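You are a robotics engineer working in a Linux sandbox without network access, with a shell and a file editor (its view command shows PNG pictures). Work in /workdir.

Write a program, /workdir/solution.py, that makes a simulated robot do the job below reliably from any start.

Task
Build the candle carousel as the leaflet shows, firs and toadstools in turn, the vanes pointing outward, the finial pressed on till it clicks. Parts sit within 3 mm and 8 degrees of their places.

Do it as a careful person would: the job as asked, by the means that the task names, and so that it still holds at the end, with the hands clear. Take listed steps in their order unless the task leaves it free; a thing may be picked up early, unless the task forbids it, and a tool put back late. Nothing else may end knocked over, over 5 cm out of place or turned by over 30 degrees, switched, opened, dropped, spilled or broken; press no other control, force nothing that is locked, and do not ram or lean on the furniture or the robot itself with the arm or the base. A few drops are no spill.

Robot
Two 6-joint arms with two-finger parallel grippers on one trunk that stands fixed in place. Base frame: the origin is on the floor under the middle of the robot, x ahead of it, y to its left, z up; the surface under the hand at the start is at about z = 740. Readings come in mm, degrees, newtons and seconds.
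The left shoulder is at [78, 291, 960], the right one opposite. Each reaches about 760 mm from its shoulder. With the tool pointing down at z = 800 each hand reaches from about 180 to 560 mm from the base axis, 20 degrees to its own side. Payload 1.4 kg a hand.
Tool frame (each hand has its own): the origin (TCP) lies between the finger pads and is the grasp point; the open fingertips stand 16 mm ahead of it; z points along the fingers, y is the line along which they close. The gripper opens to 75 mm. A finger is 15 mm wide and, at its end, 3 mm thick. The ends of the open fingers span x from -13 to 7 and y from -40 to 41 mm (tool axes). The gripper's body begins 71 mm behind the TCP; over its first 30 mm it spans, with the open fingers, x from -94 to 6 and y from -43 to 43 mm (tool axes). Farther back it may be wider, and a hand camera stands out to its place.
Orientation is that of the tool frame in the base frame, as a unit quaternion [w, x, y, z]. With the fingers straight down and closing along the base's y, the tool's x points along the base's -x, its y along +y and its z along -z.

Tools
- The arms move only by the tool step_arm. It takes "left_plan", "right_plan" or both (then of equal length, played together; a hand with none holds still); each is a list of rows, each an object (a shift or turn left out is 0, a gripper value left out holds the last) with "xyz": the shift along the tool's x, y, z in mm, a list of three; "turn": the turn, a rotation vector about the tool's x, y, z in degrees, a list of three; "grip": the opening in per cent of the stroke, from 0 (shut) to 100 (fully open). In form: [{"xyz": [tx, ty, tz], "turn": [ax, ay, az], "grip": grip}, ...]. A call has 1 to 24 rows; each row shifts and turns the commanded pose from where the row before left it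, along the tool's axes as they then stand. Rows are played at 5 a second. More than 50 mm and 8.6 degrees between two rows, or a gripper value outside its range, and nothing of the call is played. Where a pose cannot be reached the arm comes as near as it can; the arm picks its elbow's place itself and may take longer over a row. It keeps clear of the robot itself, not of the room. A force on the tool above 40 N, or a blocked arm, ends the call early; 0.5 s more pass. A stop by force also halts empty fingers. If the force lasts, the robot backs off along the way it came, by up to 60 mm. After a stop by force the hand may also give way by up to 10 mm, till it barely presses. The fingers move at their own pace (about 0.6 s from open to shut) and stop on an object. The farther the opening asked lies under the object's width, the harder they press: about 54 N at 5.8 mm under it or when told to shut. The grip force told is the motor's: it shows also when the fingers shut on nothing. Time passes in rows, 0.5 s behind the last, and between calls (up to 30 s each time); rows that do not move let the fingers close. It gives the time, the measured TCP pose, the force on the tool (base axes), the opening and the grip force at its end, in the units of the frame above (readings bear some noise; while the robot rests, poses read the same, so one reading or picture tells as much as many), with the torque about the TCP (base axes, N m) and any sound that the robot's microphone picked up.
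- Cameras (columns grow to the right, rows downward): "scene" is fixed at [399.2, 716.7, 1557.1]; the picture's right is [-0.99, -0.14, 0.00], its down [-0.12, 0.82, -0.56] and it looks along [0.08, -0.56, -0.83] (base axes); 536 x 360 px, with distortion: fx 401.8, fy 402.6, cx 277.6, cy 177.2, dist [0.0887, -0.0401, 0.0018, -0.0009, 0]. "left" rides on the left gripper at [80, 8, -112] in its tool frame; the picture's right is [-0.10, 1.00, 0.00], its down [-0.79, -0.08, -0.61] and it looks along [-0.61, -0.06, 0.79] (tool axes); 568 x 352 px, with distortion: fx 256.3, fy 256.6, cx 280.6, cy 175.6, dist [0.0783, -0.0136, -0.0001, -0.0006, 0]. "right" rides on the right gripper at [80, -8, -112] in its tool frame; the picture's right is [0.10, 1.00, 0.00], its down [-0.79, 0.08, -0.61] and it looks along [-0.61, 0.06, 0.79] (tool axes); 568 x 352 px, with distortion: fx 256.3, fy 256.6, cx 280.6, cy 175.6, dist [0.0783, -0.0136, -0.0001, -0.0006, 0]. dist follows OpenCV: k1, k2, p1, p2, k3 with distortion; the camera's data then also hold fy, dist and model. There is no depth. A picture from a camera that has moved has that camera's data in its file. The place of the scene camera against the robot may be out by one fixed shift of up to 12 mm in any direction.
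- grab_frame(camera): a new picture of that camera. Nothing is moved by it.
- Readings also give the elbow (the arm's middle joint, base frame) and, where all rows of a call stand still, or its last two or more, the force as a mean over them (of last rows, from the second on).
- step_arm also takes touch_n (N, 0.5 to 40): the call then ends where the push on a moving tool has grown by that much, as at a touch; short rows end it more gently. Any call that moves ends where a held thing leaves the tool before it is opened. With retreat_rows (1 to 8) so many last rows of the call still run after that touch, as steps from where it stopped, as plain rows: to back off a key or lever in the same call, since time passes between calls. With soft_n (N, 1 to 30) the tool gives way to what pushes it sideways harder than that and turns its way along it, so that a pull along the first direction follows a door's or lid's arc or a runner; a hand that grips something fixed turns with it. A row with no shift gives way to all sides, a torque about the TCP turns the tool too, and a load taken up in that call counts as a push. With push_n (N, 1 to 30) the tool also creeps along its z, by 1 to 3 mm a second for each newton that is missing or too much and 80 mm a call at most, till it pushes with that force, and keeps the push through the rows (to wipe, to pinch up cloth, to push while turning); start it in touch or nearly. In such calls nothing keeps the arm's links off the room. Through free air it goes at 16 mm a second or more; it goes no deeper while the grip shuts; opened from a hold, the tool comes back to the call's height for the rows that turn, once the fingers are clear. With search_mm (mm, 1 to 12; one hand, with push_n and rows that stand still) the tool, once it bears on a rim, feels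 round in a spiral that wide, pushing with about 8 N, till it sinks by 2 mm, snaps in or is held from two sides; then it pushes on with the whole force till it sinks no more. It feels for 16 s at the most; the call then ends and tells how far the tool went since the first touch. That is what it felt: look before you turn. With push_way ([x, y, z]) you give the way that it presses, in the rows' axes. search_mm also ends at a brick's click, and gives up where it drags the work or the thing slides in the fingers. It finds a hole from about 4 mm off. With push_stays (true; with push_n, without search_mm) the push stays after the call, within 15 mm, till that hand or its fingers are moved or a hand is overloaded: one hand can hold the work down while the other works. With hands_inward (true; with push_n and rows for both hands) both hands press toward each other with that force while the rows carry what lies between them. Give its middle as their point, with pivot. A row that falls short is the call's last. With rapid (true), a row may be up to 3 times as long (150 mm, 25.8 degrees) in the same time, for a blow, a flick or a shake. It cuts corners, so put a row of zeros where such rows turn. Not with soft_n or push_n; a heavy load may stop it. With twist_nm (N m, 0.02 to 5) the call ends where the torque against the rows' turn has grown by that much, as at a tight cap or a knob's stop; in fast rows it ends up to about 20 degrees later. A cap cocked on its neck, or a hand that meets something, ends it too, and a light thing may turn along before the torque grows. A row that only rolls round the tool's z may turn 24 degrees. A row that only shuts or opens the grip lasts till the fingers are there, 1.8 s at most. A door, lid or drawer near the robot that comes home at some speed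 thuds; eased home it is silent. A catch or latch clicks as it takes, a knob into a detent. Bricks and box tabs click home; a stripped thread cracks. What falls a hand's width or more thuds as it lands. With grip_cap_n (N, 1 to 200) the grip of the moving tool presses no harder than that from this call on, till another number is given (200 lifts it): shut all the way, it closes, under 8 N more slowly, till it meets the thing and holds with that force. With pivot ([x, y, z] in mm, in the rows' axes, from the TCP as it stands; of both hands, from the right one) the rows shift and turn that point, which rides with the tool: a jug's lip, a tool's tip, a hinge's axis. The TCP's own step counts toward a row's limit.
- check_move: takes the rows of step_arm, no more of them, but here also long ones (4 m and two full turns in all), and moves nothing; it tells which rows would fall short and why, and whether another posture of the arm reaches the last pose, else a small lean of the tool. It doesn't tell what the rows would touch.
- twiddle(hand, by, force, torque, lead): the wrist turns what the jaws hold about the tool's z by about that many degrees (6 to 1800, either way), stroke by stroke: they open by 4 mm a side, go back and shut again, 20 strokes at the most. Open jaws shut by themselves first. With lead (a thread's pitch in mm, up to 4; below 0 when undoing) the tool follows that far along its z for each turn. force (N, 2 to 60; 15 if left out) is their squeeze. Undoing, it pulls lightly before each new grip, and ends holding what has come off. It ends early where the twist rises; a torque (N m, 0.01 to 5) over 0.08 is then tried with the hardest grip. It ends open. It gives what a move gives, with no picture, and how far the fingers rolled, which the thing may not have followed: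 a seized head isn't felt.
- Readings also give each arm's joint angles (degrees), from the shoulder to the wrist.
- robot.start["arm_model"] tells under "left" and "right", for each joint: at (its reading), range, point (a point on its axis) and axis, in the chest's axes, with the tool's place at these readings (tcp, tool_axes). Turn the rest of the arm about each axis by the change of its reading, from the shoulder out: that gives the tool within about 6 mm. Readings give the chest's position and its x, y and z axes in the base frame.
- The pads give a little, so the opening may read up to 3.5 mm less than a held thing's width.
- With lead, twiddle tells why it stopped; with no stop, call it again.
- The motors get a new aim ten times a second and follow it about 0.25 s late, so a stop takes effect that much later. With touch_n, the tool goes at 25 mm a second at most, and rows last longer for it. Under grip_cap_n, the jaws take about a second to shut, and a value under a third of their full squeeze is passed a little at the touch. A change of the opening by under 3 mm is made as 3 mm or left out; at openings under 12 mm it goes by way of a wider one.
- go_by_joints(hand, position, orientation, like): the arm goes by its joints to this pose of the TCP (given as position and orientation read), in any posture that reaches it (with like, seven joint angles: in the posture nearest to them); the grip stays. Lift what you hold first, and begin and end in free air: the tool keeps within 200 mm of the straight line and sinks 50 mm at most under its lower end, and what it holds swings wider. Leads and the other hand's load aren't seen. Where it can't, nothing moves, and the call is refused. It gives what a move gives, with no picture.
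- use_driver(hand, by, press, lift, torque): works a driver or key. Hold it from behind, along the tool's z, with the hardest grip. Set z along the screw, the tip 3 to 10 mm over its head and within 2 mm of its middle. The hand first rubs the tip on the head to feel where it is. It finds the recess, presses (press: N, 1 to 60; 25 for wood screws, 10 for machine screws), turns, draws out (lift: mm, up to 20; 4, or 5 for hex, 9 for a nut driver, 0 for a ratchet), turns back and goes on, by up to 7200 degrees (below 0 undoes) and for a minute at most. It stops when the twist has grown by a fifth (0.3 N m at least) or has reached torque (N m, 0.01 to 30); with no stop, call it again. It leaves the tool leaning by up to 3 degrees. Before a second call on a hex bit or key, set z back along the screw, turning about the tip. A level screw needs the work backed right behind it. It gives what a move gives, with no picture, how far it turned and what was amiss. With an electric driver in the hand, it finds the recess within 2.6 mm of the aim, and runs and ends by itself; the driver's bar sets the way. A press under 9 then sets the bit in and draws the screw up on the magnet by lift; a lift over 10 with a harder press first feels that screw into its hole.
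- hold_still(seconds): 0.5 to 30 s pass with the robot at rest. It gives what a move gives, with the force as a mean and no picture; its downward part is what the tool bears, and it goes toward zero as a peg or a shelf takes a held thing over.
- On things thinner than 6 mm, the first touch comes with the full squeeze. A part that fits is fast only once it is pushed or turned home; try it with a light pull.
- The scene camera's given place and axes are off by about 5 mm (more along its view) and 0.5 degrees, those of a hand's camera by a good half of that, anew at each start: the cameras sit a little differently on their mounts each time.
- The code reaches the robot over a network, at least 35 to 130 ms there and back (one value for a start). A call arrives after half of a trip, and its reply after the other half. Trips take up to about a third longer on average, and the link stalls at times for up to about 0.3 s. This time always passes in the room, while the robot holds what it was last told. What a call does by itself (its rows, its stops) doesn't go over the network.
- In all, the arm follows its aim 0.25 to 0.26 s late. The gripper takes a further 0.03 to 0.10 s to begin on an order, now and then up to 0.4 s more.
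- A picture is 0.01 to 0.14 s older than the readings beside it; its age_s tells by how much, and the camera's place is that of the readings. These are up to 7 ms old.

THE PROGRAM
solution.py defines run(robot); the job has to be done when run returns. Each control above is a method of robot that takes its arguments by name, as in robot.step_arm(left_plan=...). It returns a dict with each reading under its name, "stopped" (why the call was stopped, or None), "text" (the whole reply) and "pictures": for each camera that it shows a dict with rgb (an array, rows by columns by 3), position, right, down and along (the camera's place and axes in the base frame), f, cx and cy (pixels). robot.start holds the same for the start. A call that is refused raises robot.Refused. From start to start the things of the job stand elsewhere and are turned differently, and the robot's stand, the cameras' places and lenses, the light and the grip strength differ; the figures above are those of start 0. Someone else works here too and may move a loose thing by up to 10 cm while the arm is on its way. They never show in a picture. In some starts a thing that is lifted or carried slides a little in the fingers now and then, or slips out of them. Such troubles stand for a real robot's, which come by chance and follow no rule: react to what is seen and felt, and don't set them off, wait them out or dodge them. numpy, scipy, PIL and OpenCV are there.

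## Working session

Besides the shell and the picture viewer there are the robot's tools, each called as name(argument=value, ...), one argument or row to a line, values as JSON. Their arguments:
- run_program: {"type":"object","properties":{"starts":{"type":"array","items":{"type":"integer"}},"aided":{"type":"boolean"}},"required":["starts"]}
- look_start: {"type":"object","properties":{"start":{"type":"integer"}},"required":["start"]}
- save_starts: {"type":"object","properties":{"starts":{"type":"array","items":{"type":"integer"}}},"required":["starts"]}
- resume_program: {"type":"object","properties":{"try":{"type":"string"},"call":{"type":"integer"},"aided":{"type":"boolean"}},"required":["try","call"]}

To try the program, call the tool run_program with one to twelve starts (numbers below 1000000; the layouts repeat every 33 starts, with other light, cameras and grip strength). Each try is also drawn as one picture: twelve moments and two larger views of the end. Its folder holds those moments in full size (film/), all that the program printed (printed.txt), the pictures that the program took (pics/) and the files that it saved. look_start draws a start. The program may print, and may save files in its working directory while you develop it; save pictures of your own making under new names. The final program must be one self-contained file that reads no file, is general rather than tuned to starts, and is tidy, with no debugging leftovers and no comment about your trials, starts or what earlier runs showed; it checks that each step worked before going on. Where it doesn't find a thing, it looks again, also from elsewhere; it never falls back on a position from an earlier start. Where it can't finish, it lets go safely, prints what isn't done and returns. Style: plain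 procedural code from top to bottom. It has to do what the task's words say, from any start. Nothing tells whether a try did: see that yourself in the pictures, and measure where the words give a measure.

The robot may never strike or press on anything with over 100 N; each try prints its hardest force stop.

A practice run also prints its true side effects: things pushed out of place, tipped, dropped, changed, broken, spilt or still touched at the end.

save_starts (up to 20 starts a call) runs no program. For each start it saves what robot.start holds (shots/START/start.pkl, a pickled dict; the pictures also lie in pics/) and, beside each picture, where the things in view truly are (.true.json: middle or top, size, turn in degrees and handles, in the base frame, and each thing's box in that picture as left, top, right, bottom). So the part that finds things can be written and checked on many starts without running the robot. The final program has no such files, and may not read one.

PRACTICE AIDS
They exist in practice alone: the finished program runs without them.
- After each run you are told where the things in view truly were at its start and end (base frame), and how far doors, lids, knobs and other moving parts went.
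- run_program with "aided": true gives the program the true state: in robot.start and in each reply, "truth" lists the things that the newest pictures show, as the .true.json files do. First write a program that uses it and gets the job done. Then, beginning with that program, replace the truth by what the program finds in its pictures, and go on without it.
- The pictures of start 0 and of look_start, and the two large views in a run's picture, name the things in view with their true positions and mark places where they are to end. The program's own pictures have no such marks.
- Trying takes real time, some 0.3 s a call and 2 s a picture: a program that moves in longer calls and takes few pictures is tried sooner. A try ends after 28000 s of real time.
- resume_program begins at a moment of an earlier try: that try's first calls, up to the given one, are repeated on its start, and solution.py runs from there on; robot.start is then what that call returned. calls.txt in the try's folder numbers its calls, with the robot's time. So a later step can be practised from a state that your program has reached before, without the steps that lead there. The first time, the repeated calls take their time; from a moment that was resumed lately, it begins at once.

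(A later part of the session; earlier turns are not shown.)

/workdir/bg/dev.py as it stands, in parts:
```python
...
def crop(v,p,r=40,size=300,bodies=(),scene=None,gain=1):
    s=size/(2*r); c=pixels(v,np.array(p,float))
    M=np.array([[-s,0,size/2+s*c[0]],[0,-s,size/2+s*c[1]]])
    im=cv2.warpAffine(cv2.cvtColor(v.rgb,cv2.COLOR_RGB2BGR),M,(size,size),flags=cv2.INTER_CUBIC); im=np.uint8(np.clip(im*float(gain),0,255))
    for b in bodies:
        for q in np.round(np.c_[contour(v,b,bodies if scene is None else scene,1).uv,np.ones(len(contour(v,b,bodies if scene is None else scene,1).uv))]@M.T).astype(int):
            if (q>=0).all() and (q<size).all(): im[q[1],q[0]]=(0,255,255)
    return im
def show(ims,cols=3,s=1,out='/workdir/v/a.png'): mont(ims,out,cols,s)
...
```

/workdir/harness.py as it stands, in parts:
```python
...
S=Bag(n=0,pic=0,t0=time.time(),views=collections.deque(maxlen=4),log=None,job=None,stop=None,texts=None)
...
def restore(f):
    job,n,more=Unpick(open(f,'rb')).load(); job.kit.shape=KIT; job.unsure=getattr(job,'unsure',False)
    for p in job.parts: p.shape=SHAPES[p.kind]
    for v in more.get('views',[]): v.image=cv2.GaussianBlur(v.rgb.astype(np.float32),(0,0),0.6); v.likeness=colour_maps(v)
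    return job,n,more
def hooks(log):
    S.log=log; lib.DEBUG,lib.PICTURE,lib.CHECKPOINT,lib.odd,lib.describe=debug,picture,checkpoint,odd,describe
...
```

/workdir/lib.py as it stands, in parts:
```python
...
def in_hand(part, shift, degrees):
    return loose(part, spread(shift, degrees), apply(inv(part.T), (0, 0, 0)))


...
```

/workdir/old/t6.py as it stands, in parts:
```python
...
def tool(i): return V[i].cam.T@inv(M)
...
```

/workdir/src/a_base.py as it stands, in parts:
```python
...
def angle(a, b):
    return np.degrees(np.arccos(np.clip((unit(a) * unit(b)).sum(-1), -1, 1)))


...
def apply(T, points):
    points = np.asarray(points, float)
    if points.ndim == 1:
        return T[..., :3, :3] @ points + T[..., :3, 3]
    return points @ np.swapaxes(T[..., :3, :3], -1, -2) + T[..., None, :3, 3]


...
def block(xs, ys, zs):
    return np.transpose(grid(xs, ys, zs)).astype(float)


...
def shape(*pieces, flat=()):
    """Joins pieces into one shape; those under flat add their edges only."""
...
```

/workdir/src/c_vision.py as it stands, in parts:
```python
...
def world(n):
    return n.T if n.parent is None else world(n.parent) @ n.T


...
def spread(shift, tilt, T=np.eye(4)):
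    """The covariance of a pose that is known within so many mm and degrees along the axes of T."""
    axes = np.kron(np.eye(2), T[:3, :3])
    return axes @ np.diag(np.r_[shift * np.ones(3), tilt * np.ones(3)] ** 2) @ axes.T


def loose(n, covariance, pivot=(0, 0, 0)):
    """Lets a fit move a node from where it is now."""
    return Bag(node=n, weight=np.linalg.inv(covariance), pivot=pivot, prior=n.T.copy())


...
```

```bash
cd /workdir && for s in 107:960:1200 102:840:885 114:1035:1065 ; do IFS=: read a b c <<< "$s"; echo == $a; awk -v a=$b -v b=$c '{n=($1=="."?$2:$1)+0} n>=a && n<=b' runs/027_start$a/log.txt | grep -v "look \| -- \|route 0.25\|hold \|line_up\|entry\|pushed" | cut -c1-150; done
```

```text
== 107
. 963 reach [0.1 -1.6 0.2]
 963 reached vane 0.9 [0.1 -1.6 0.2]
 973 deliver vane left 5.0 5.0 None
. 978 spin hub 0.0 [0.68] 0.68
. 994 spin hub 0.0 [0.69] 0.69
 994 left vane 0.72 346 [-0.2 0.1 0.8 0. 3.1 0. ] [([-0.09, -1.68, 137.81, 3.05, 4.25, -178.89])]
 994 SETBACK there is no way to take a vane
 1003 SETBACK there is no way to take a vane
 1065 survey 24 [] []
 1065 fetch vane right 42 43.0 None at[-2.97 -10.62 2.66] w12.17233703494923 tilt107 [106. -145. 1.] 61 14
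 1069 before vane 0.56 201 True [0.1 0.3 0.5 7.1 -6.8 -2.1]
. 1072 reach [-4.5 1.3 -1.6]
. 1075 reach [-7.6 0.5 -2. ]
. 1078 reach [-9.8 -3. -7.9]
. 1081 reach [-9. -2.2 -12.9]
 1081 reached vane 0.6 [-9. -2.2 -12.9]
 1082 SETBACK the right hand does not get round the vane
 1082 fetch vane right 51 37.0 None at[-6.92 -8.24 17.03] w25.97997957792922 tilt84 [106. -144. 2.] 47 14
 1085 before vane 0.61 125 True [0.2 0.1 -0.8 -1.3 3.3 -1.9]
. 1088 reach [1.3 5.3 -5.3]
 1088 SETBACK the right hand cannot reach its goal
 1088 fetch vane left 65 76.0 None at[-5.84 -9.38 9.23] w15.7355307099957 tilt74 [106. -144. 1.] 50 22
 1088 turn hub 60.0 left 4 [3.9 -2.2 42.8] 29.999999999999993
. 1096 reach [2.9 -1.8 1.4]
. 1099 reach [0.1 -1.2 1.2]
 1099 reached hub 0.9 [0.1 -1.2 1.2]
. 1107 spin hub 0.0 [0.68] 0.68
 1107 fetch vane left 65 42.0 None at[-5.81 -9.52 8.87] w15.697275489883658 tilt76 [106. -144. 1.] 50 26
 1111 before vane 0.71 252 True [0.9 0.7 0.1 2.6 -4.3 0.6]
. 1114 reach [2.1 2.3 -4.6]
. 1117 reach [5.7 9.1 -10.2]
. 1120 reach [1.7 1.8 -16.4]
 1120 reached vane 0.7 [1.7 1.8 -16.4]
 1121 SETBACK the left hand does not get round the vane
 1121 SETBACK there is no way to take a vane
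 1121 route 0.1 True [15. 15.] 2 1 2
 1130 fetch vane left 71 41.0 None at[-5.53 -8.19 11.88] w15.956449360524804 tilt59 [107. -143. 2.] 45 14
 1135 before vane 0.79 246 True [-0.2 0. -0.3 0.2 -1.1 -0.2]
. 1138 reach [-0.9 1.8 -1. ]
. 1141 reach [0.4 1.9 -3.8]
. 1144 reach [1.3 1.9 -3.6]
. 1147 reach [-0.6 1.2 -4.1]
. 1150 reach [2.3 1.3 -3.2]
 1150 reached vane 0 [2.3 1.3 -3.2]
 1151 gap 0.0 15.956449360524804
 1153 SETBACK the fingers did not close well on the vane
 1162 fetch vane right 7 38.0 364 at[62.45 -11.05 14.95] w2.0 tilt114 [102. -178. 9.] 75 18
 1167 before vane 0.64 128 True [-0. 0.8 0.6 -0.8 -0.2 0.5]
. 1170 reach [-6. -1.7 -2.9]
. 1173 reach [2.5 -0. 0.3]
. 1176 reach [0.6 -1.4 -0.5]
 1176 reached vane 0.7 [0.6 -1.4 -0.5]
. 1179 lift 35 [-1.1 0.5 28.7] [-3.4 -2. -1.4]
 1180 deliver vane right inf inf (38, 'at[35.14 5.55 22.76] w2.0 tilt71')
. 1191 reach [5.6 2.7 -0.2]
. 1195 reach [0. 0.2 -2.1]
. 1199 reach [-1.9 -0.4 0.7]
== 102
 843 before vane 0.7 191 True [0. -0. -0.6 0.4 -0.9 -0.1]
. 846 reach [-2.9 4.2 -0.7]
. 849 reach [3.5 -2.1 -6.3]
. 852 reach [0.4 -1.7 -9. ]
 852 reached vane 0.7 [0.4 -1.7 -9. ]
 853 SETBACK the right hand does not get round the vane
 853 fetch vane right 66 39.0 None at[-0.63 -7.95 20.32] w27.353394339946313 tilt64 [103. -147. 1.] 41 14
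 856 before vane 0.75 196 True [-0.6 -0.1 -0.4 0.3 -0.5 -0.3]
. 859 reach [-1.2 2.3 -1.7]
. 862 reach [2.3 -0.1 -7.6]
. 865 reach [1.9 7. -7.3]
 865 reached vane 0.7 [1.9 7. -7.3]
 866 SETBACK the right hand does not get round the vane
 866 fetch vane left 8 10.0 89 at[62. -3.41 27.39] w36.0 tilt25 [-63. -201. 15.] 0 14
 871 before vane 0.83 200 True [-0.2 0.3 -0.1 1.7 0.2 1. ]
. 874 reach [0.7 1.4 -2.7]
. 877 reach [2. 1.4 -0.6]
. 880 reach [-0. 0.3 -1.3]
 880 reached vane 0.7 [-0. 0.3 -1.3]
. 883 lift 35 [0.9 5.2 30.4] [0.3 -0.1 -0.8]
 884 deliver vane left 1.7 1.7 None
== 114
 1037 find_held [(0.39), (0.44), (0.39), (0.28), (0.4), (0.4), (0.37)] [1. -0.9 -1.3 -1. 6.3 2.5]
. 1037 reach [-5.6 7.2 -2.1]
. 1041 reach [3.8 -0.4 -9.8]
. 1045 reach [6.2 -1.9 -5.8]
. 1049 reach [-0.6 -2. -5.3]
 1049 reached vane 0 [-0.6 -2. -5.3]
 1050 SETBACK the right hand does not get round the vane
 1051 deliver vane left inf inf (44, 'at[56.86 -2.61 25.7 ] w36.0 tilt46')
 1059 find_held [(0.62), (0.62), (0.62), (0.61)] [-0.8 -0.7 -0.3 -0.3 -0.2 0.4]
 1063 find_held [(0.62), (0.62), (0.62)] [-0.3 -0.8 -0.1 -1.5 0.1 -0.1]
. 1063 reach [-3.3 4.3 -1.9]
```

```bash
cd /workdir && cat src/c_vision.py; cat dev.py | head -60
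```

```text
# ---------------------------------------------------------------- matching shapes with pictures
# A node is a pose relative to its parent (or to the kit), with or without a shape.

def node(T, parent=None, shape=None, **more):
    return Bag(T=np.array(T, float), parent=parent, shape=shape, **more)


def world(n):
    return n.T if n.parent is None else world(n.parent) @ n.T


def set_world(n, T):
    n.T = T if n.parent is None else inv(world(n.parent)) @ T


def lineage(n):
    return [] if n is None else [id(n)] + lineage(n.parent)


def project(view, points):
    """Pixels of points that are given in the camera's frame."""
    xy = np.clip(points[..., :2] / np.maximum(points[..., 2:], 1), -1.6, 1.6)
    x, y = xy[..., 0], xy[..., 1]
    k1, k2, p1, p2 = view.distortion[:4]
    r = np.minimum(x * x + y * y, 2.6)
    gain = 1 + k1 * r + k2 * r * r
    return np.stack([x * gain + 2 * p1 * x * y + p2 * (r + 2 * x * x),
                     y * gain + p1 * (r + 2 * y * y) + 2 * p2 * x * y], -1) * view.focal + view.centre


def pixels(view, points):
    return project(view, apply(inv(world(view.camera)), points))


def in_picture(view, uv, margin=4):
    return ((uv > margin) & (uv < view.size - 1 - margin)).all(-1)


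def rays(view, uv):
    matrix = np.r_[np.c_[np.diag(view.focal), view.centre], [UP]]
    xy = cv2.undistortPoints(np.array(uv, float).reshape(-1, 1, 2), matrix, view.distortion)[:, 0]
    return unit(np.c_[xy, np.ones(len(xy))]) @ world(view.camera)[:3, :3].T


def eye(view):
    return world(view.camera)[:3, 3]


def sample(image, uv):
    return cv2.remap(image, uv.astype(np.float32), None, cv2.INTER_LINEAR, borderMode=cv2.BORDER_REPLICATE)


def hidden(origin, points, body, grow):
    """Which of the points a body, grown by so much, hides from the origin."""
    back = inv(world(body))
    origin = apply(back, origin)
    ways = apply(back, points) - origin
    lengths, ways = norm(ways), unit(ways)
    middles, radii = body.shape.middles - origin, body.shape.radii + grow
    along = ways @ middles.T
    ray, solid = np.nonzero(((middles ** 2).sum(1) - along ** 2 < radii ** 2) & (along - radii < lengths[:, None]))
    planes = body.shape.planes[solid]
    slope = np.einsum('nfj,nj->nf', planes[..., :3], ways[ray])
    meet = (grow - planes[..., :3] @ origin - planes[..., 3]) / np.where(abs(slope) < 1e-9, 1e-9, slope)
    enter, leave = np.where(slope < 0, meet, 0).max(1), np.where(slope < 0, 1e9, meet).min(1)
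    result = np.zeros(len(points), bool)
    result[ray[(enter > 0) & (enter < leave) & (enter < lengths[ray] - 0.2 - 4 * max(grow, 0))]] = True
    return result


def in_sight(origin, points, bodies, own=None):
    seen = np.ones(len(points), bool)
    ways = unit(points - origin)
    for body in bodies:
        middle = apply(world(body), body.shape.middle) - origin
        near = seen & (middle @ middle - (ways @ middle) ** 2 < (body.shape.radius + 3) ** 2)
        if near.any():
            seen[near] = ~hidden(origin, points[near], body, -0.15 if body is own else getattr(body, 'doubt', 0.3))
    return seen


def contour(view, body, scene, spacing=2.0):
    """The visible edge samples of a body in a view, about so many pixels apart."""
    edges = body.shape.edges
    to_camera = inv(world(view.camera)) @ world(body)
    to_eye = unit(inv(to_camera)[:3, 3] - edges[:, :3])
    left, right = (to_eye * edges[:, 6:9]).sum(1), (to_eye * edges[:, 9:12]).sum(1)
    index = np.nonzero(((left > 0) != (right > 0)) | ((edges[:, 14] > 0) & (left > 0.12) & (right > 0.12)))[0]
    points = apply(to_camera, edges[index, :3])
    uv = project(view, points)
    tangent = 5 * (project(view, points + 0.2 * edges[index, 3:6] @ to_camera[:3, :3].T) - uv)
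    usable = (points[:, 2] > 15) & in_picture(view, uv)
    run = np.cumsum(np.minimum(norm(tangent) * edges[index, 15] * usable, spacing)) / spacing
    usable &= np.diff(np.floor(np.r_[0, run + 1e-6])) > 0
    usable[usable] = in_sight(eye(view), apply(world(body), edges[index[usable], :3]), [*view.blockers, *scene], body)
    index, tangent = index[usable], unit(tangent[usable])
    return Bag(view=view, body=body, index=index, points=edges[index, :3], uv=uv[usable],
               normal=np.c_[-tangent[:, 1], tangent[:, 0]],
               left=np.where(left[index] > 0, edges[index, 12], ANY).astype(int),
               right=np.where(right[index] > 0, edges[index, 13], ANY).astype(int))


def nearby_edges(line, reach):
    """The likeliest picture edges across each sample of a contour: offsets in pixels, and scores from 0 to 1."""
    view, normal = line.view, line.normal[:, None]
    steps = np.arange(-reach - 2, reach + 2.01, 0.5)
    across = line.uv[:, None] + normal * steps[:, None]
    colours = sum(sample(view.image, across + k * normal[..., ::-1] * (1, -1)) for k in (-1, 0, 1)) / 3
    change = colours[:, 5:-3] - colours[:, 3:-5]
    grey = change.mean(2)
    slope = np.sqrt(grey ** 2 + 3 * ((change - grey[..., None]) ** 2).sum(2))
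    before, here, after = slope[:, :-2], slope[:, 1:-1], slope[:, 2:]
    contrast = here / (0.06 * colours[:, 5:-5].mean(2) + 3)
    scores = np.where((here >= before) & (here > after), contrast ** 2 / (1 + contrast ** 2), 0)
    if view.likeness is not None:
        for material, side in ((line.left, -1), (line.right, 1)):
            u, v = np.clip(np.round(across[:, 5:-5] + side * 1.8 * normal).astype(int), 0, view.size - 1).T
            scores = scores * (0.3 + 0.7 / 255 * view.likeness[material, v, u].T)
    offsets = steps[5:-5] + 0.25 * (before - after) / np.minimum(before - 2 * here + after, -1e-6)
    best = np.argsort(-scores, axis=1)[:, :4]
    return np.take_along_axis(offsets, best, 1), np.take_along_axis(scores, best, 1)


def spread(shift, tilt, T=np.eye(4)):
    """The covariance of a pose that is known within so many mm and degrees along the axes of T."""
    axes = np.kron(np.eye(2), T[:3, :3])
    return axes @ np.diag(np.r_[shift * np.ones(3), tilt * np.ones(3)] ** 2) @ axes.T


def loose(n, covariance, pivot=(0, 0, 0)):
    """Lets a fit move a node from where it is now."""
    return Bag(node=n, weight=np.linalg.inv(covariance), pivot=pivot, prior=n.T.copy())


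def fit(pairs, unknowns, scene, widths=(4, 2, 1.2), noise=1.5):
    """Moves the loose nodes until the edges of the (view, body) pairs lie on those of the pictures.

    The widths say how many pixels off the edges may be in each round. Returns the contours, each with how well
    its samples match, and the weight matrix of the result.
    """
    slots = {id(u.node): slice(6 * k, 6 * k + 6) for k, u in enumerate(unknowns)}
    size = 6 * len(unknowns)
    for width in widths:
        lines = [contour(view, body, scene, 2 if width < 2.5 else 3) for view, body in pairs]
        lines = [line for line in lines if len(line.uv) > 2]
        for line in lines:
            line.offsets, line.scores = nearby_edges(line, int(np.ceil(2 * width + 1)))
        for sigma in width * np.array([1, 1, 0.8, 0.65]):
            weight, pull = np.zeros((size, size)), np.zeros(size)
            pivots = {id(u.node): apply(world(u.node), u.pivot) for u in unknowns}
            for u in unknowns:
                slot = slots[id(u.node)]
                weight[slot, slot] = u.weight
                pull[slot] = u.weight @ offset(world(u.node), world(node(u.prior, u.node.parent)), u.pivot)
            for line in lines:
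                camera, places = world(line.view.camera), apply(world(line.body), line.points)
                seen = apply(inv(camera), places)
                misses = line.offsets - ((project(line.view, seen) - line.uv) * line.normal).sum(1)[:, None]
                odds = line.scores * np.exp(-0.5 * (misses / sigma) ** 2)
                line.match = odds.max(1)
                odds /= odds.sum(1, keepdims=True) + 0.15
                line.trust = odds.sum(1) / (noise * max(1, 0.7 * sigma)) ** 2
                line.miss = (odds * misses).sum(1) / (odds.sum(1) + 1e-9)
                gain = line.normal * line.view.focal / seen[:, 2:]
                line.way = np.c_[gain, -(gain * seen[:, :2]).sum(1) / seen[:, 2]] @ camera[:3, :3].T
                line.slopes = np.zeros((len(places), size))
                moving = lineage(line.body)
                for key in (set(moving) ^ set(lineage(line.view.camera))) & set(slots):
                    slope = np.c_[line.way, np.radians(np.cross(places - pivots[key], line.way))]
                    line.slopes[:, slots[key]] = slope if key in moving else -slope
                weight += line.slopes.T * line.trust @ line.slopes
                pull += line.slopes.T * line.trust @ line.miss
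            step = np.linalg.solve(weight, pull) if size else pull
            for u in sorted(unknowns, key=lambda u: -len(lineage(u.node))):
                set_world(u.node, nudged(world(u.node), step[slots[id(u.node)]], u.pivot))
    return lines, weight


def agreement(lines, body=None):
    """How well the contours (of one body) match their pictures, from 0 to 1, and how many samples say so."""
    match = np.concatenate([[]] + [line.match for line in lines if body is None or line.body is body])
    return match.sum() / max(len(match), 1), len(match)
"""Development helpers: recording, replaying, drawing."""
import pickle,glob,os,time,sys,json
import lib
from lib import *
from mont import mont
np.set_printoptions(precision=2,suppress=True,linewidth=170)
class Rec:
    """Wraps a robot (or replays a record first) and logs all calls."""
    def __init__(s,robot=None,replay=None,upto=None,out='rec.pkl'):
        s.robot=robot; s.log=[]; s.old=[]; s.t=0
        if replay:
            R=load(replay); s.start=R[0]; s.old=R[1:][:upto]
        else: s.start=robot.start
        s.f=open(out,'wb') if robot else None
        if s.f: pickle.dump(s.start,s.f)
        s.Refused=robot.Refused if robot else type('Refused',(Exception,),{})
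    def __getattr__(s,name):
        def call(**kw):
            n=len(s.log)
            if n<len(s.old):
                nm,k,r=s.old[n]
                if nm!=name: raise EOFError(f'replay diverged at {n}: {nm} vs {name}')
            elif s.robot is None: raise EOFError('end of record')
            else:
                t=time.time()
                try: r=getattr(s.robot,name)(**kw)
                except s.Refused as e: r=('refused',str(e))
                s.t+=time.time()-t
            s.log.append((name,kw,r))
            if s.f: pickle.dump(s.log[-1],s.f); s.f.flush()
            if isinstance(r,tuple): raise s.Refused(r[1])
            return r
        return call
def rundir(x):
    if isinstance(x,str) and os.path.isdir(x): return x
    D=sorted(glob.glob('/workdir/runs/*_start*'),key=lambda s:int(os.path.basename(s).split('_')[0]))
    return D[x] if x<0 else [d for d in D if int(os.path.basename(d).split('_')[0])==x][0]
def load(x=-1):
    R=[]
    with open(rundir(x)+'/rec.pkl','rb') as f:
        while True:
            try: R.append(pickle.load(f))
            except (EOFError,pickle.UnpicklingError): return R
def draw(v,bodies,scene=None,s=2,col=(0,255,255),img=None,flip=True):
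    im=cv2.resize(cv2.cvtColor(v.rgb,cv2.COLOR_RGB2BGR),None,fx=s,fy=s,interpolation=cv2.INTER_CUBIC) if img is None else img
    for b in bodies:
        c=contour(v,b,bodies if scene is None else scene,3/s)
        for p in np.round((c.uv+.5)*s-.5).astype(int): im[p[1],p[0]]=col
    return im[::-1,::-1].copy() if flip else im
def crop(v,p,r=40,size=300,bodies=(),scene=None,gain=1):
    s=size/(2*r); c=pixels(v,np.array(p,float))
    M=np.array([[-s,0,size/2+s*c[0]],[0,-s,size/2+s*c[1]]])
    im=cv2.warpAffine(cv2.cvtColor(v.rgb,cv2.COLOR_RGB2BGR),M,(size,size),flags=cv2.INTER_CUBIC); im=np.uint8(np.clip(im*float(gain),0,255))
    for b in bodies:
        for q in np.round(np.c_[contour(v,b,bodies if scene is None else scene,1).uv,np.ones(len(contour(v,b,bodies if scene is None else scene,1).uv))]@M.T).astype(int):
            if (q>=0).all() and (q<size).all(): im[q[1],q[0]]=(0,255,255)
    return im
def show(ims,cols=3,s=1,out='/workdir/v/a.png'): mont(ims,out,cols,s)
def replay_survey(x):
    R=Rec(replay=rundir(x)); job=new_job(R); V=[]
```

```bash
cd /workdir && export OMP_NUM_THREADS=1 && cat > t.py <<'E'
from harness import *
hooks(sys.stdout)
ims=[]
for f in ['124/sb1104','124/sb1134','124/sb1163','102/sb1376']:
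    job,n,more=restore('runs/027_start'+f+'.pkl'); S.job=job
    V=more['views'][-2:]
    giver=[h for h in job.hands if h.held][0]; part=giver.held
    gv=[v for v in V if v.hand is giver][0]; tv=[v for v in V if v is not gv][0]
    part.parent=gv.tool
    rel0=inv(gv.tool.T)@tv.tool.T
    mid=gv.tool.T[:3,3]
    row=[]
    for v in (gv,tv):
        for b in v.blockers[3:5]: b.doubt=0.3
        row.append(crop(v,mid,70,250,[part,*v.blockers[3:5]],[part],gain=1.7))
    pairs=[(v,b) for v in V for b in (part,*v.blockers[3:5])]
    lines=fit(pairs,[loose(tv.tool,spread(4,0.6)),in_hand(part,1,2)],[part],(12,8,5,3,2))[0]
    print(f,[(round(l.match.mean(),2),len(l.match)) for l in lines],'rel',apply(inv(gv.tool.T),tv.tool.T[:3,3]),'moved',(inv(rel0)@inv(gv.tool.T)@tv.tool.T)[:3,3], angle(gv.tool.T[:3,2],tv.tool.T[:3,2]))
    a=np.concatenate([apply(world(b),b.shape.skin) for b in gv.blockers[:2]]); 
    closed=np.concatenate([apply(tv.tool.T,FINGERS[s].skin+(0,s*1,0)) for s in (-1,1)])
    print('   finger distance',cKDTree(a).query(closed)[0].min().round(1),'cube',cKDTree(apply(world(part),block((-5.7,0,5.7),(-5.7,0,5.7),(13.4,20,27)))).query(closed)[0].min().round(1))
    for v in (gv,tv): row.append(crop(v,mid,70,250,[part,*v.blockers[3:5]],[part],gain=1.7))
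    ims+=row
show(ims,4)
E
python3 t.py
```

```text
124/sb1104 [(np.float64(0.29), 64), (np.float64(0.44), 86), (np.float64(0.49), 60), (np.float64(0.63), 41), (np.float64(0.48), 73), (np.float64(0.51), 78)] rel [-11.03   1.12  13.82] moved [ 5.6  -0.55  3.68] 133.62609670292076
   finger distance 0.5 cube 16.2
124/sb1134 [(np.float64(0.29), 105), (np.float64(0.41), 95), (np.float64(0.44), 56), (np.float64(0.73), 33), (np.float64(0.44), 76), (np.float64(0.59), 91)] rel [-7.53 -0.95 13.39] moved [ 5.59 -1.49  1.1 ] 128.70098542835538
   finger distance 0.5 cube 22.0
124/sb1163 [(np.float64(0.37), 66), (np.float64(0.47), 83), (np.float64(0.4), 79), (np.float64(0.48), 36), (np.float64(0.53), 81), (np.float64(0.36), 83)] rel [-4.29  1.51 12.77] moved [7.15 0.1  1.4 ] 128.8345760038614
   finger distance 0.1 cube 21.0
102/sb1376 [(np.float64(0.79), 169), (np.float64(0.76), 18), (np.float64(0.71), 13), (np.float64(0.67), 171), (np.float64(0.69), 25), (np.float64(0.84), 34)] rel [-13.65  -1.33  22.1 ] moved [-0.48 -0.42  1.07] 142.19333153151456
   finger distance 0.3 cube 41.9
```

View /workdir/v/a.png

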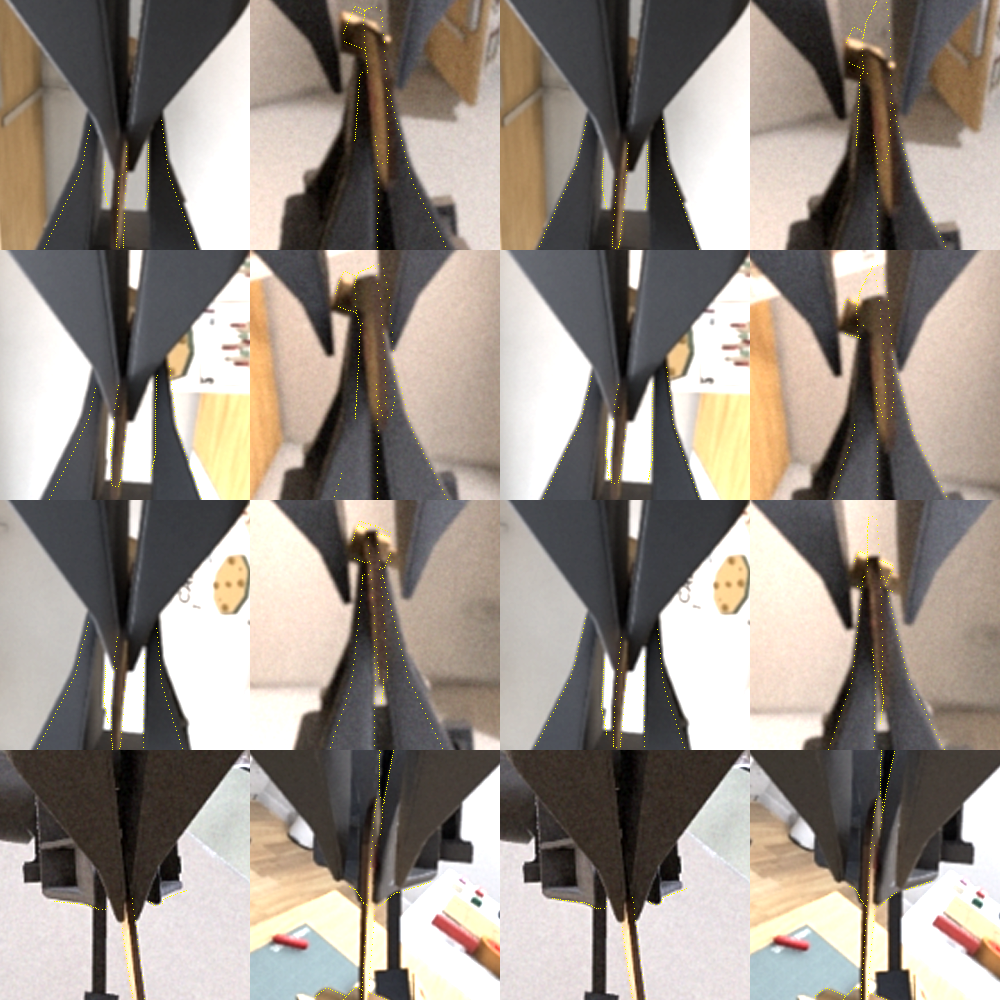

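```bash
cd /workdir && cat src/g_find.py
```

```text
# ---------------------------------------------------------------- finding the parts
# Each kind has a mark: a patch of colour with its area in mm2, the point on the part that it stands for, and how far
# that point may be from the patch's middle. The rests are the part's own directions that are up as it stands or lies.

def mark(material, areas, point, slack, *rests):
    return Bag(material=material, areas=areas, point=np.array(point, float), slack=slack, rests=unit([UP, *rests]))


MARKS = dict(turntable=mark(BRIGHT, (1200, 8500), (0, 0, 33.8), 14, UP, (5, 0, 9), (5, 0, 9), (9, 0, -4)),
             beam=mark(RED, (500, 5000), (0, 0, 4.5), 24, UP, UP, (0, 5, 8), Y),
             hub=mark(RED, (150, 1500), (0, 0, 18), 22, UP, (5, 0, 9), (5, 0, 9), (6, 0, -8)),
             candle=mark(RED, (100, 1200), (0, 0, 32), 5, X),
             toadstool=mark(RED, (100, 750), (0, 0, 32.5), 3, (4, 0, 1), (1, 0, -1)),
             fir=mark(GREEN, (100, 1000), (0, 0, 31), 3, (5, 0, -1), (3, 0, 1)),
             finial=mark(GOLD, (120, 600), (0, 0, BALL), 3),
             vane=mark(RED, (8, 190), apply(BLADE, (56, 0, 0)), 2, (8, -95, 31), (8, -95, 31), (15, -99, 0),
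                       (-7, -45, 89), (-25, -60, 76), (-10, 41, -91), (8, 94, -33), (15, 99, 0)),
             pillar=mark(WOOD, (300, 2600), (0, 0, 60), 12, X))
HOMES = dict(candle=CANDLE_RACK, pillar=PILLAR_RACK)
SURE, LIKELY = 0.58, 0.44
FLIPPED_VANE, FLIPPED_BEAM = BLADE @ spin(180, X) @ inv(BLADE), at(0, 0, 9) @ spin(180, X)


def on_table(points):
    """Whether points are where a part may be."""
    return ((points > (-290, -560, TABLE_Z - 6)) & (points < (220, 560, 130))).all(-1)


def blobs(job, view, key):
    """The rays to the patches in a view that may be a mark, and the patches' solid angles."""
    mask = (view.likeness[key.material] > 110) & ~mask_of(view, view.blockers[:3] + job.parts, 5)
    count, labels, stats, middles = cv2.connectedComponentsWithStats(np.uint8(mask))
    vivid = np.bincount(labels[view.likeness[key.material] > 200], minlength=count) > 1
    ways = rays(view, np.nan_to_num(middles))
    sizes = stats[:, 4] * (ways @ world(view.camera)[:3, 2]) ** 3 / view.focal.prod()
    reach = (eye(view)[2] - 25) / np.maximum(-ways[:, 2], 0.01)
    keep = (on_table(eye(view) + reach[:, None] * ways) & vivid & (reach < 700)
            & (sizes * reach ** 2 > 0.7 * key.areas[0]) & (sizes * reach ** 2 < 2 * key.areas[1]))
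    return ways[keep], sizes[keep]


def anchors(job, views, key):
    """Places where rays to a mark's colour meet, those that the most views agree on first."""
    found = [blobs(job, view, key) for view in views]
    ways, sizes = (np.concatenate(column) for column in zip(*found))
    owner = np.repeat(np.arange(len(views)), [len(size) for _, size in found])
    eyes = np.array([eye(view) for view in views])[owner]
    i, j = np.nonzero((owner[:, None] < owner) & (ways @ ways.T < np.cos(np.radians(7))))
    across = np.cross(ways[i], ways[j])
    reach = (np.cross(eyes[j] - eyes[i], ways[j]) * across).sum(1) / (across ** 2).sum(1)
    points = eyes[i] + reach[:, None] * ways[i]
    points = points[on_table(points) & (abs(((eyes[j] - eyes[i]) * unit(across)).sum(1)) < 1.5 * key.slack + 1)]
    reach = points @ ways.T - (eyes * ways).sum(1)
    misses = norm(points[:, None] - eyes - reach[..., None] * ways)
    fitting = (reach > 30) & (sizes * reach ** 2 > key.areas[0]) & (sizes * reach ** 2 < key.areas[1])
    votes = fitting * np.maximum(0, 1 - (misses / (2 * key.slack + 1.5)) ** 2)
    places = []
    while len(points) and len(places) < 40 and votes.sum(1).max() > 1.2:
        best = votes.sum(1).argmax()
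        flats = votes[best, :, None, None] * (np.eye(3) - ways[:, :, None] * ways[:, None])
        place = np.linalg.solve(flats.sum(0), np.einsum('nij,nj->i', flats, eyes))
        witnesses = len(views_of(job, views, place, len(views)))
        if witnesses > 1 and on_table(place) and job.leaflet.query(place)[0] > 12:
            places.append((votes[best].sum() / (witnesses + 3), place))
        votes *= np.where(votes[best] > 0, 0.6, 1) * (norm(points - points[best]) > 1.2 * key.slack + 8)[:, None]
    return [place for _, place in sorted(places, key=lambda entry: -entry[0])]


def ridge_maps(view):
    """For eight directions, how near each pixel is to a picture edge that faces that way, from 0 to 255."""
    if view.ridges is None:
        grey = view.image.mean(2, keepdims=True)
        mixed = np.concatenate([grey, np.sqrt(3) * (view.image - grey)], 2) / np.float32(1)
        dx, dy = (cv2.Sobel(mixed.astype(np.float32), -1, k, 1 - k, scale=1 / 8) for k in (1, 0))
        xx, xy, yy = (dx * dx).sum(2), (dx * dy).sum(2), (dy * dy).sum(2)
        contrast = (xx + yy) / (0.06 * grey[..., 0] + 3) ** 2
        facing = np.arctan2(2 * xy, xx - yy)
        maps = [contrast / (1 + contrast) * ramp(np.cos(facing - k * np.pi / 4), 0.3, 0.85) for k in range(8)]
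        view.ridges = np.array([cv2.GaussianBlur(cv2.dilate(np.uint8(255 * m), None), (0, 0), 1) for m in maps])
    return view.ridges


def explained(job, view):
    """The pixels of a view that show a gripper or an edge of a known thing."""
    mask = np.zeros(view.rgb.shape[:2], np.uint8)
    for body in scene(job):
        u, v = contour(view, body, [body], 1).uv.round().astype(int).T
        mask[v, u] = 1
    return (cv2.dilate(mask, np.ones((5, 5), np.uint8)) > 0) | mask_of(view, view.blockers)


def rate(views, body, poses, count):
    """A quick score for many poses of a shape, from about so many of its edge samples in each view."""
    total, weight = np.zeros(len(poses)), np.full(len(poses), 1e-6)
    for view in views:
        ridges, to_camera = ridge_maps(view), inv(world(view.camera)) @ poses
        edges = body.edges[RANDOM.permutation(len(body.edges))]
        eyes = inv(to_camera)[:, :3, 3]

        def showing(rows, origins):
            left, right = (origins @ n.T > (n * rows[:, :3]).sum(1) for n in (rows[:, 6:9], rows[:, 9:12]))
            return left, right, (left != right) | (left & (rows[:, 14] > 0))

        edges = edges[:int(count / showing(edges, eyes[:8])[2].mean())]
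        left, right, shows = showing(edges, eyes)
        pose, row = np.nonzero(shows)
        R = to_camera[pose, :3, :3]
        points = np.einsum('nij,nj->ni', R, edges[row, :3]) + to_camera[pose, :3, 3]
        uv = project(view, points)
        tangent = np.einsum('nij,nj->ni', R, edges[row, 3:6])
        tangent = tangent[:, :2] - tangent[:, 2:] * points[:, :2] / points[:, 2:]
        normal = unit(tangent)[:, ::-1] * (-1, 1)
        (u, v), (ul, vl), (ur, vr) = (np.clip(uv + k * normal + 0.5, 0, view.size - 1).astype(int).T for k in (0, -2, 2))
        colour = np.minimum(view.likeness[np.where(left[pose, row], edges[row, 12], ANY).astype(int), vl, ul],
                            view.likeness[np.where(right[pose, row], edges[row, 13], ANY).astype(int), vr, ur]) / 255
        ridge = ridges[np.round(np.arctan2(normal[:, 1], normal[:, 0]) * 8 / np.pi).astype(int) % 8, v, u] / 255
        length, seen = norm(tangent) * edges[row, 15], in_picture(view, uv) & ~view.covered[v, u]
        total += np.bincount(pose, length * np.where(seen, (0.2 + 0.8 * colour) * (0.3 + 0.7 * ridge), 0.3), len(poses))
        weight += np.bincount(pose, length, len(poses))
    return total / weight


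def ground_gap(body, poses):
    """How high above the mat or the table a shape's lowest point is."""
    points = apply(poses, body.corners[::1 + len(body.corners) // 60])
    return (points[..., 2] - floor_height(points)).min(-1)


def likely_poses(views, kind, place, slack):
    """The best few poses of a kind with its mark near a place or, with more slack than the mark's, its middle."""
    key, body = MARKS[kind], SHAPES[kind]
    count = 20000 if slack > key.slack and kind == 'vane' else 6000 if kind == 'vane' or slack > 10 else 1200
    ups = key.rests[RANDOM.integers(len(key.rests), size=count)]
    wobble = RANDOM.normal(size=(count, 3)) * RANDOM.choice([1, 1, 8, 8, 25], (count, 1)) * (kind != 'finial')
    poses = (frame(place + RANDOM.normal(size=(count, 3)) * slack * (0.6 if slack > 10 else 0.4))
             @ spin(RANDOM.uniform(0, 360, count)) @ turn(wobble) @ tilt(ups, UP)
             @ frame(-(body.middle if slack > key.slack else key.point)))
    if slack > 10:
        poses[:, 2, 3] -= ground_gap(body, poses)
    return narrowed(views, kind, poses, slack, grounded=True)


def narrowed(views, kind, poses, slack, grounded):
    """The best few distinct ones of many poses of a kind, by a search that narrows round by round."""
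    key, body = MARKS[kind], SHAPES[kind]
    for keep, samples, size in ((150, 20, 1), (60, 40, 0.6), (30, 70, 0.35), (30, 120, 0)):
        gaps = ground_gap(body, poses)
        poses, gaps = poses[gaps > -6], gaps[gaps > -6]
        if not len(poses):
            return []
        scores = rate(views, body, poses, samples) - 0.04 * grounded * ramp(abs(gaps), 2, 8)
        poses = poses[np.argsort(-scores)[:keep]]
        if size:
            steps = RANDOM.normal(size=(9, len(poses), 6)) * size * np.repeat([1 + slack / 8, 6 * (kind != 'finial')], 3)
            poses = np.r_[poses, nudged(poses, steps, key.point).reshape(-1, 4, 4)]
    distinct = []
    for pose in poses:
        if all(difference(kind, pose, known) > 7 for known in distinct):
            distinct.append(pose)
    return distinct[:3]


def difference(kind, a, b):
    """How far apart two poses of a part are, in mm, leaving out turns that don't change its form."""
    points = dict(vane=[(0, 0, 0), (70, 0, 20)], beam=[(-80, 0, 4.5), (80, 0, 4.5)], finial=[(0, 0, BALL)])
    points = np.array(points.get(kind, [(0, 0, 0), 2 * SHAPES[kind].middle * UP]), float)
    return min(norm(apply(a, points) - apply(b, points[::way])).max() for way in ((1, -1) if kind == 'beam' else (1,)))


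def views_of(job, views, place, most, own=None):
    """The nearest views that have a place in sight."""
    def sees(view):
        seen = apply(inv(world(view.camera)), place + ring(10, 4, 6))
        bodies = [*view.blockers, *[body for body in scene(job) if body is not own]]
        return (seen[:, 2].min() > 30 and in_picture(view, project(view, seen)).all()
                and in_sight(eye(view), place + ring(10, 4, 6), bodies).sum() > 1)

    return sorted(filter(sees, views), key=lambda view: norm(eye(view) - place))[:most]


def new_part(kind, T):
    return node(T, shape=SHAPES[kind], kind=kind, steady=False, seat=None, hole_seen=False)


def refine(job, part, views, doubt, widths):
    """Fits a part to views. Returns how well it matches them, leaving out the worst view of every three."""
    bodies = [body for body in scene(job) if body is not part] + [part]
    lines = fit([(view, part) for view in views], [loose(part, doubt, MARKS[part.kind].point)], bodies, widths)[0]
    return agreement(sorted(lines, key=lambda line: line.match.mean())[len(lines) // 3:])[0]


def levelled(kind, pose):
    """The nearest upright pose of a part, with its mark in the same place."""
    way = unit(np.cross(pose[:3, 2], UP))
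    return nudged(pose, np.r_[0, 0, 0, way * angle(pose[:3, 2], UP)], MARKS[kind].point)


def is_possible(job, part):
    """Whether a part is on the table, and inside other things by no more than its peg."""
    points = apply(part.T, part.shape.skin[::1 + len(part.shape.skin) // 200])
    inside = (points[:, 2] < floor_height(points) - 2) | (job.leaflet.query(points)[0] < 12)
    for body in scene(job):
        local, planes = apply(inv(world(body)), points), body.shape.planes
        inside |= (planes[..., :3] @ local.T + planes[..., 3:]).max(1).min(0) < 0.5
    return inside.mean() < (0.3 if part.kind in HOMES else 0.15) and on_table(apply(part.T, part.shape.middle))


def best_at(job, views, kind, place, slack):
    """The part of a kind that best explains the views of a place, or None."""
    views, best = views_of(job, views, place, 6), None
    poses = likely_poses(views[:5], kind, place, slack) if len(views) > 1 else []
    for pose in poses + [pose @ FLIPPED_VANE for pose in poses[:2] if kind == 'vane']:
        part = new_part(kind, pose)
        part.match = refine(job, part, views, spread(4, 0.01 if kind == 'finial' else 8), (4, 2.5, 1.5))
        if (best is None or part.match > best.match) and is_possible(job, part):
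            best = part
    if best is None:
        return None
    if kind == 'beam' and best.T[2, 2] < 0:
        best.T = best.T @ FLIPPED_BEAM
    if angle(best.T[:3, 2], UP) < 22:
        upright = new_part(kind, levelled(kind, best.T))
        upright.match = refine(job, upright, views, spread(3, (0.1, 0.1, 3)), (2.5, 1.5))
        lies_flat = kind == 'beam' and upright.match > SURE and abs(ground_gap(upright.shape, upright.T)) < 1.5
        best = upright if lies_flat or upright.match > best.match - 0.025 else best
    return best


def ground_map(job, views, points, value):
    """The mean of a value that the views' pixels have at points, where no known thing is in the way."""
    total, weight = np.zeros(points.shape[:2]), np.full(points.shape[:2], 0.5)
    for view in views:
        seen = apply(inv(world(view.camera)), points)
        uv = project(view, seen)
        free = np.float32(~mask_of(view, view.blockers + scene(job), 5) & ~view.covered)
        trust = sample(free, uv) * in_picture(view, uv) * (seen[..., 2] > 30) / (1 + (norm(seen) / 500) ** 8)
        total, weight = total + trust * sample(np.float32(value(view)), uv), weight + trust
    return total / weight


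def ground_points(xs, ys, height):
    points = np.dstack([*np.meshgrid(xs, ys), np.zeros((len(ys), len(xs)))])
    return points + (floor_height(points) + height)[..., None] * UP


def leftovers(job, views):
    """The places where the views show edges that no known thing explains, the plainest first."""
    points = ground_points(np.arange(-260, 220, 4), np.arange(-520, 521, 4), 8)
    score = ground_map(job, views, points, lambda view: ramp(1.0 * ridge_maps(view).max(0), 50, 150))
    clear = job.leaflet.query(points)[0] > 20
    score, places = cv2.GaussianBlur(score * clear * on_table(points), (0, 0), 2.5), []
    while len(places) < 16 and score.max() > 0.1:
        places.append(points.reshape(-1, 3)[score.argmax()])
        score[norm(points - places[-1]) < 45] = 0
    return places


def find_leaflet(job, views):
    """Finds the foot of the leaflet, where the bare table ends, and puts its leaning face on that."""
    points = ground_points(np.arange(135, 360, 3), np.arange(-390, 391, 10), 0)
    pale = ground_map(job, views, points, lambda view: view.likeness[PALE] / 255) > 0.4
    feet = points[np.arange(len(points)), pale.argmax(1)][pale.any(1)]
    if len(feet) > 10:
        pairs = feet[RANDOM.integers(len(feet), size=(200, 2))]
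        ways = unit(pairs[:, 1] - pairs[:, 0] + 1e-3 * Y)
        on_line = norm(np.cross(feet - pairs[:, :1], ways[:, None])) < 5
        feet, back = feet[on_line[on_line.sum(1).argmax()]], np.cross(ways[on_line.sum(1).argmax()], UP)
        ends = feet.mean(0) + np.outer((-1, 1), unit(feet[-1] - feet[0])) * max(210, 420 - norm(feet[-1] - feet[0]) / 2)
        job.leaflet = leaflet_on(ends, back * np.sign(back[0]))
        job.feet = feet  #DEV


def is_taken(job, place):
    return any(gap_to(body.shape, apply(inv(world(body)), place[None])) < 1 for body in scene(job))


def missing(job, kind):
    return COUNTS[kind] - sum(part.kind == kind for part in job.parts)


def accept(job, part):
    """Adds a part that was found, unless all of its kind are known or its place is taken."""
    taken = [p for p in job.parts if p.kind == part.kind and difference(p.kind, world(p), part.T) < 16]
    if missing(job, part.kind) and not taken and is_possible(job, part):
        job.parts.append(part)


def search_places(job, views, kind, places, slack):
    """Adds the parts of a kind that the views plainly show near the places. Returns those that they may show."""
    doubtful = []
    for place in places:
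        if missing(job, kind) and (slack > 10 or not is_taken(job, place)):
            part = best_at(job, views, kind, place, slack)
            FOUND(kind, place, part)  #DEV
            if part is not None and part.match > SURE:
                accept(job, part)
            elif part is not None and part.match > LIKELY:
                doubtful.append(part)
    return doubtful


def find_parts(job, views):
    """Finds the parts that aren't known yet: on seats, in racks, by their marks, and last by any edges left over.

    Returns the finds that it is less sure of, the best first.
    """
    find_seated(job, views)
    for kind, homes in HOMES.items():
        for home in homes[:len(homes) * bool(missing(job, kind))]:
            part = new_part(kind, home)
            near = views_of(job, views, apply(home, MARKS[kind].point), 6)
            part.match = refine(job, part, near, spread(1.5, 1), (3, 1.5))
            if part.match > LIKELY and not is_taken(job, apply(part.T, MARKS[kind].point)):
                job.parts.append(part)
    doubtful = []
    for by_mark in (True, False):
        for kind in ('candle', 'toadstool', 'fir', 'finial', 'vane', 'turntable', 'hub', 'beam', 'pillar'):
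            if missing(job, kind):
                for view in views:
                    view.covered = explained(job, view)
                places = anchors(job, views, MARKS[kind])[:14] if by_mark else leftovers(job, views)
                doubtful += search_places(job, views, kind, places, MARKS[kind].slack if by_mark else 30)
    return sorted(doubtful, key=lambda part: -part.match)


def search(job):
    """Looks for the parts that aren't known: round the place where one was lost, or else all over the table."""
    if job.last_seen is not None:
        place, job.last_seen = job.last_seen, None
        views = look_round(job, place)
        if len(views) > 1:
            find_parts(job, views)
        return
    views = []
    for hand in job.hands:
        if other(job, hand).sightings:
            rest(job, other(job, hand))
        views += [] if hand.sightings else find_kit(job, hand)
        views += survey(job, hand, 25 * bool(job.surveys))
    for view in views:
        view.covered = explained(job, view)
    if not job.surveys:
        find_leaflet(job, views)
    job.surveys += 1
    for part in find_parts(job, views):
        accept(job, part)
    DEBUG('survey', len(views), [k for k in COUNTS if missing(job, k)], [(p.kind, round(p.match, 2)) for p in job.parts if p.match < .58])  #DEV
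```

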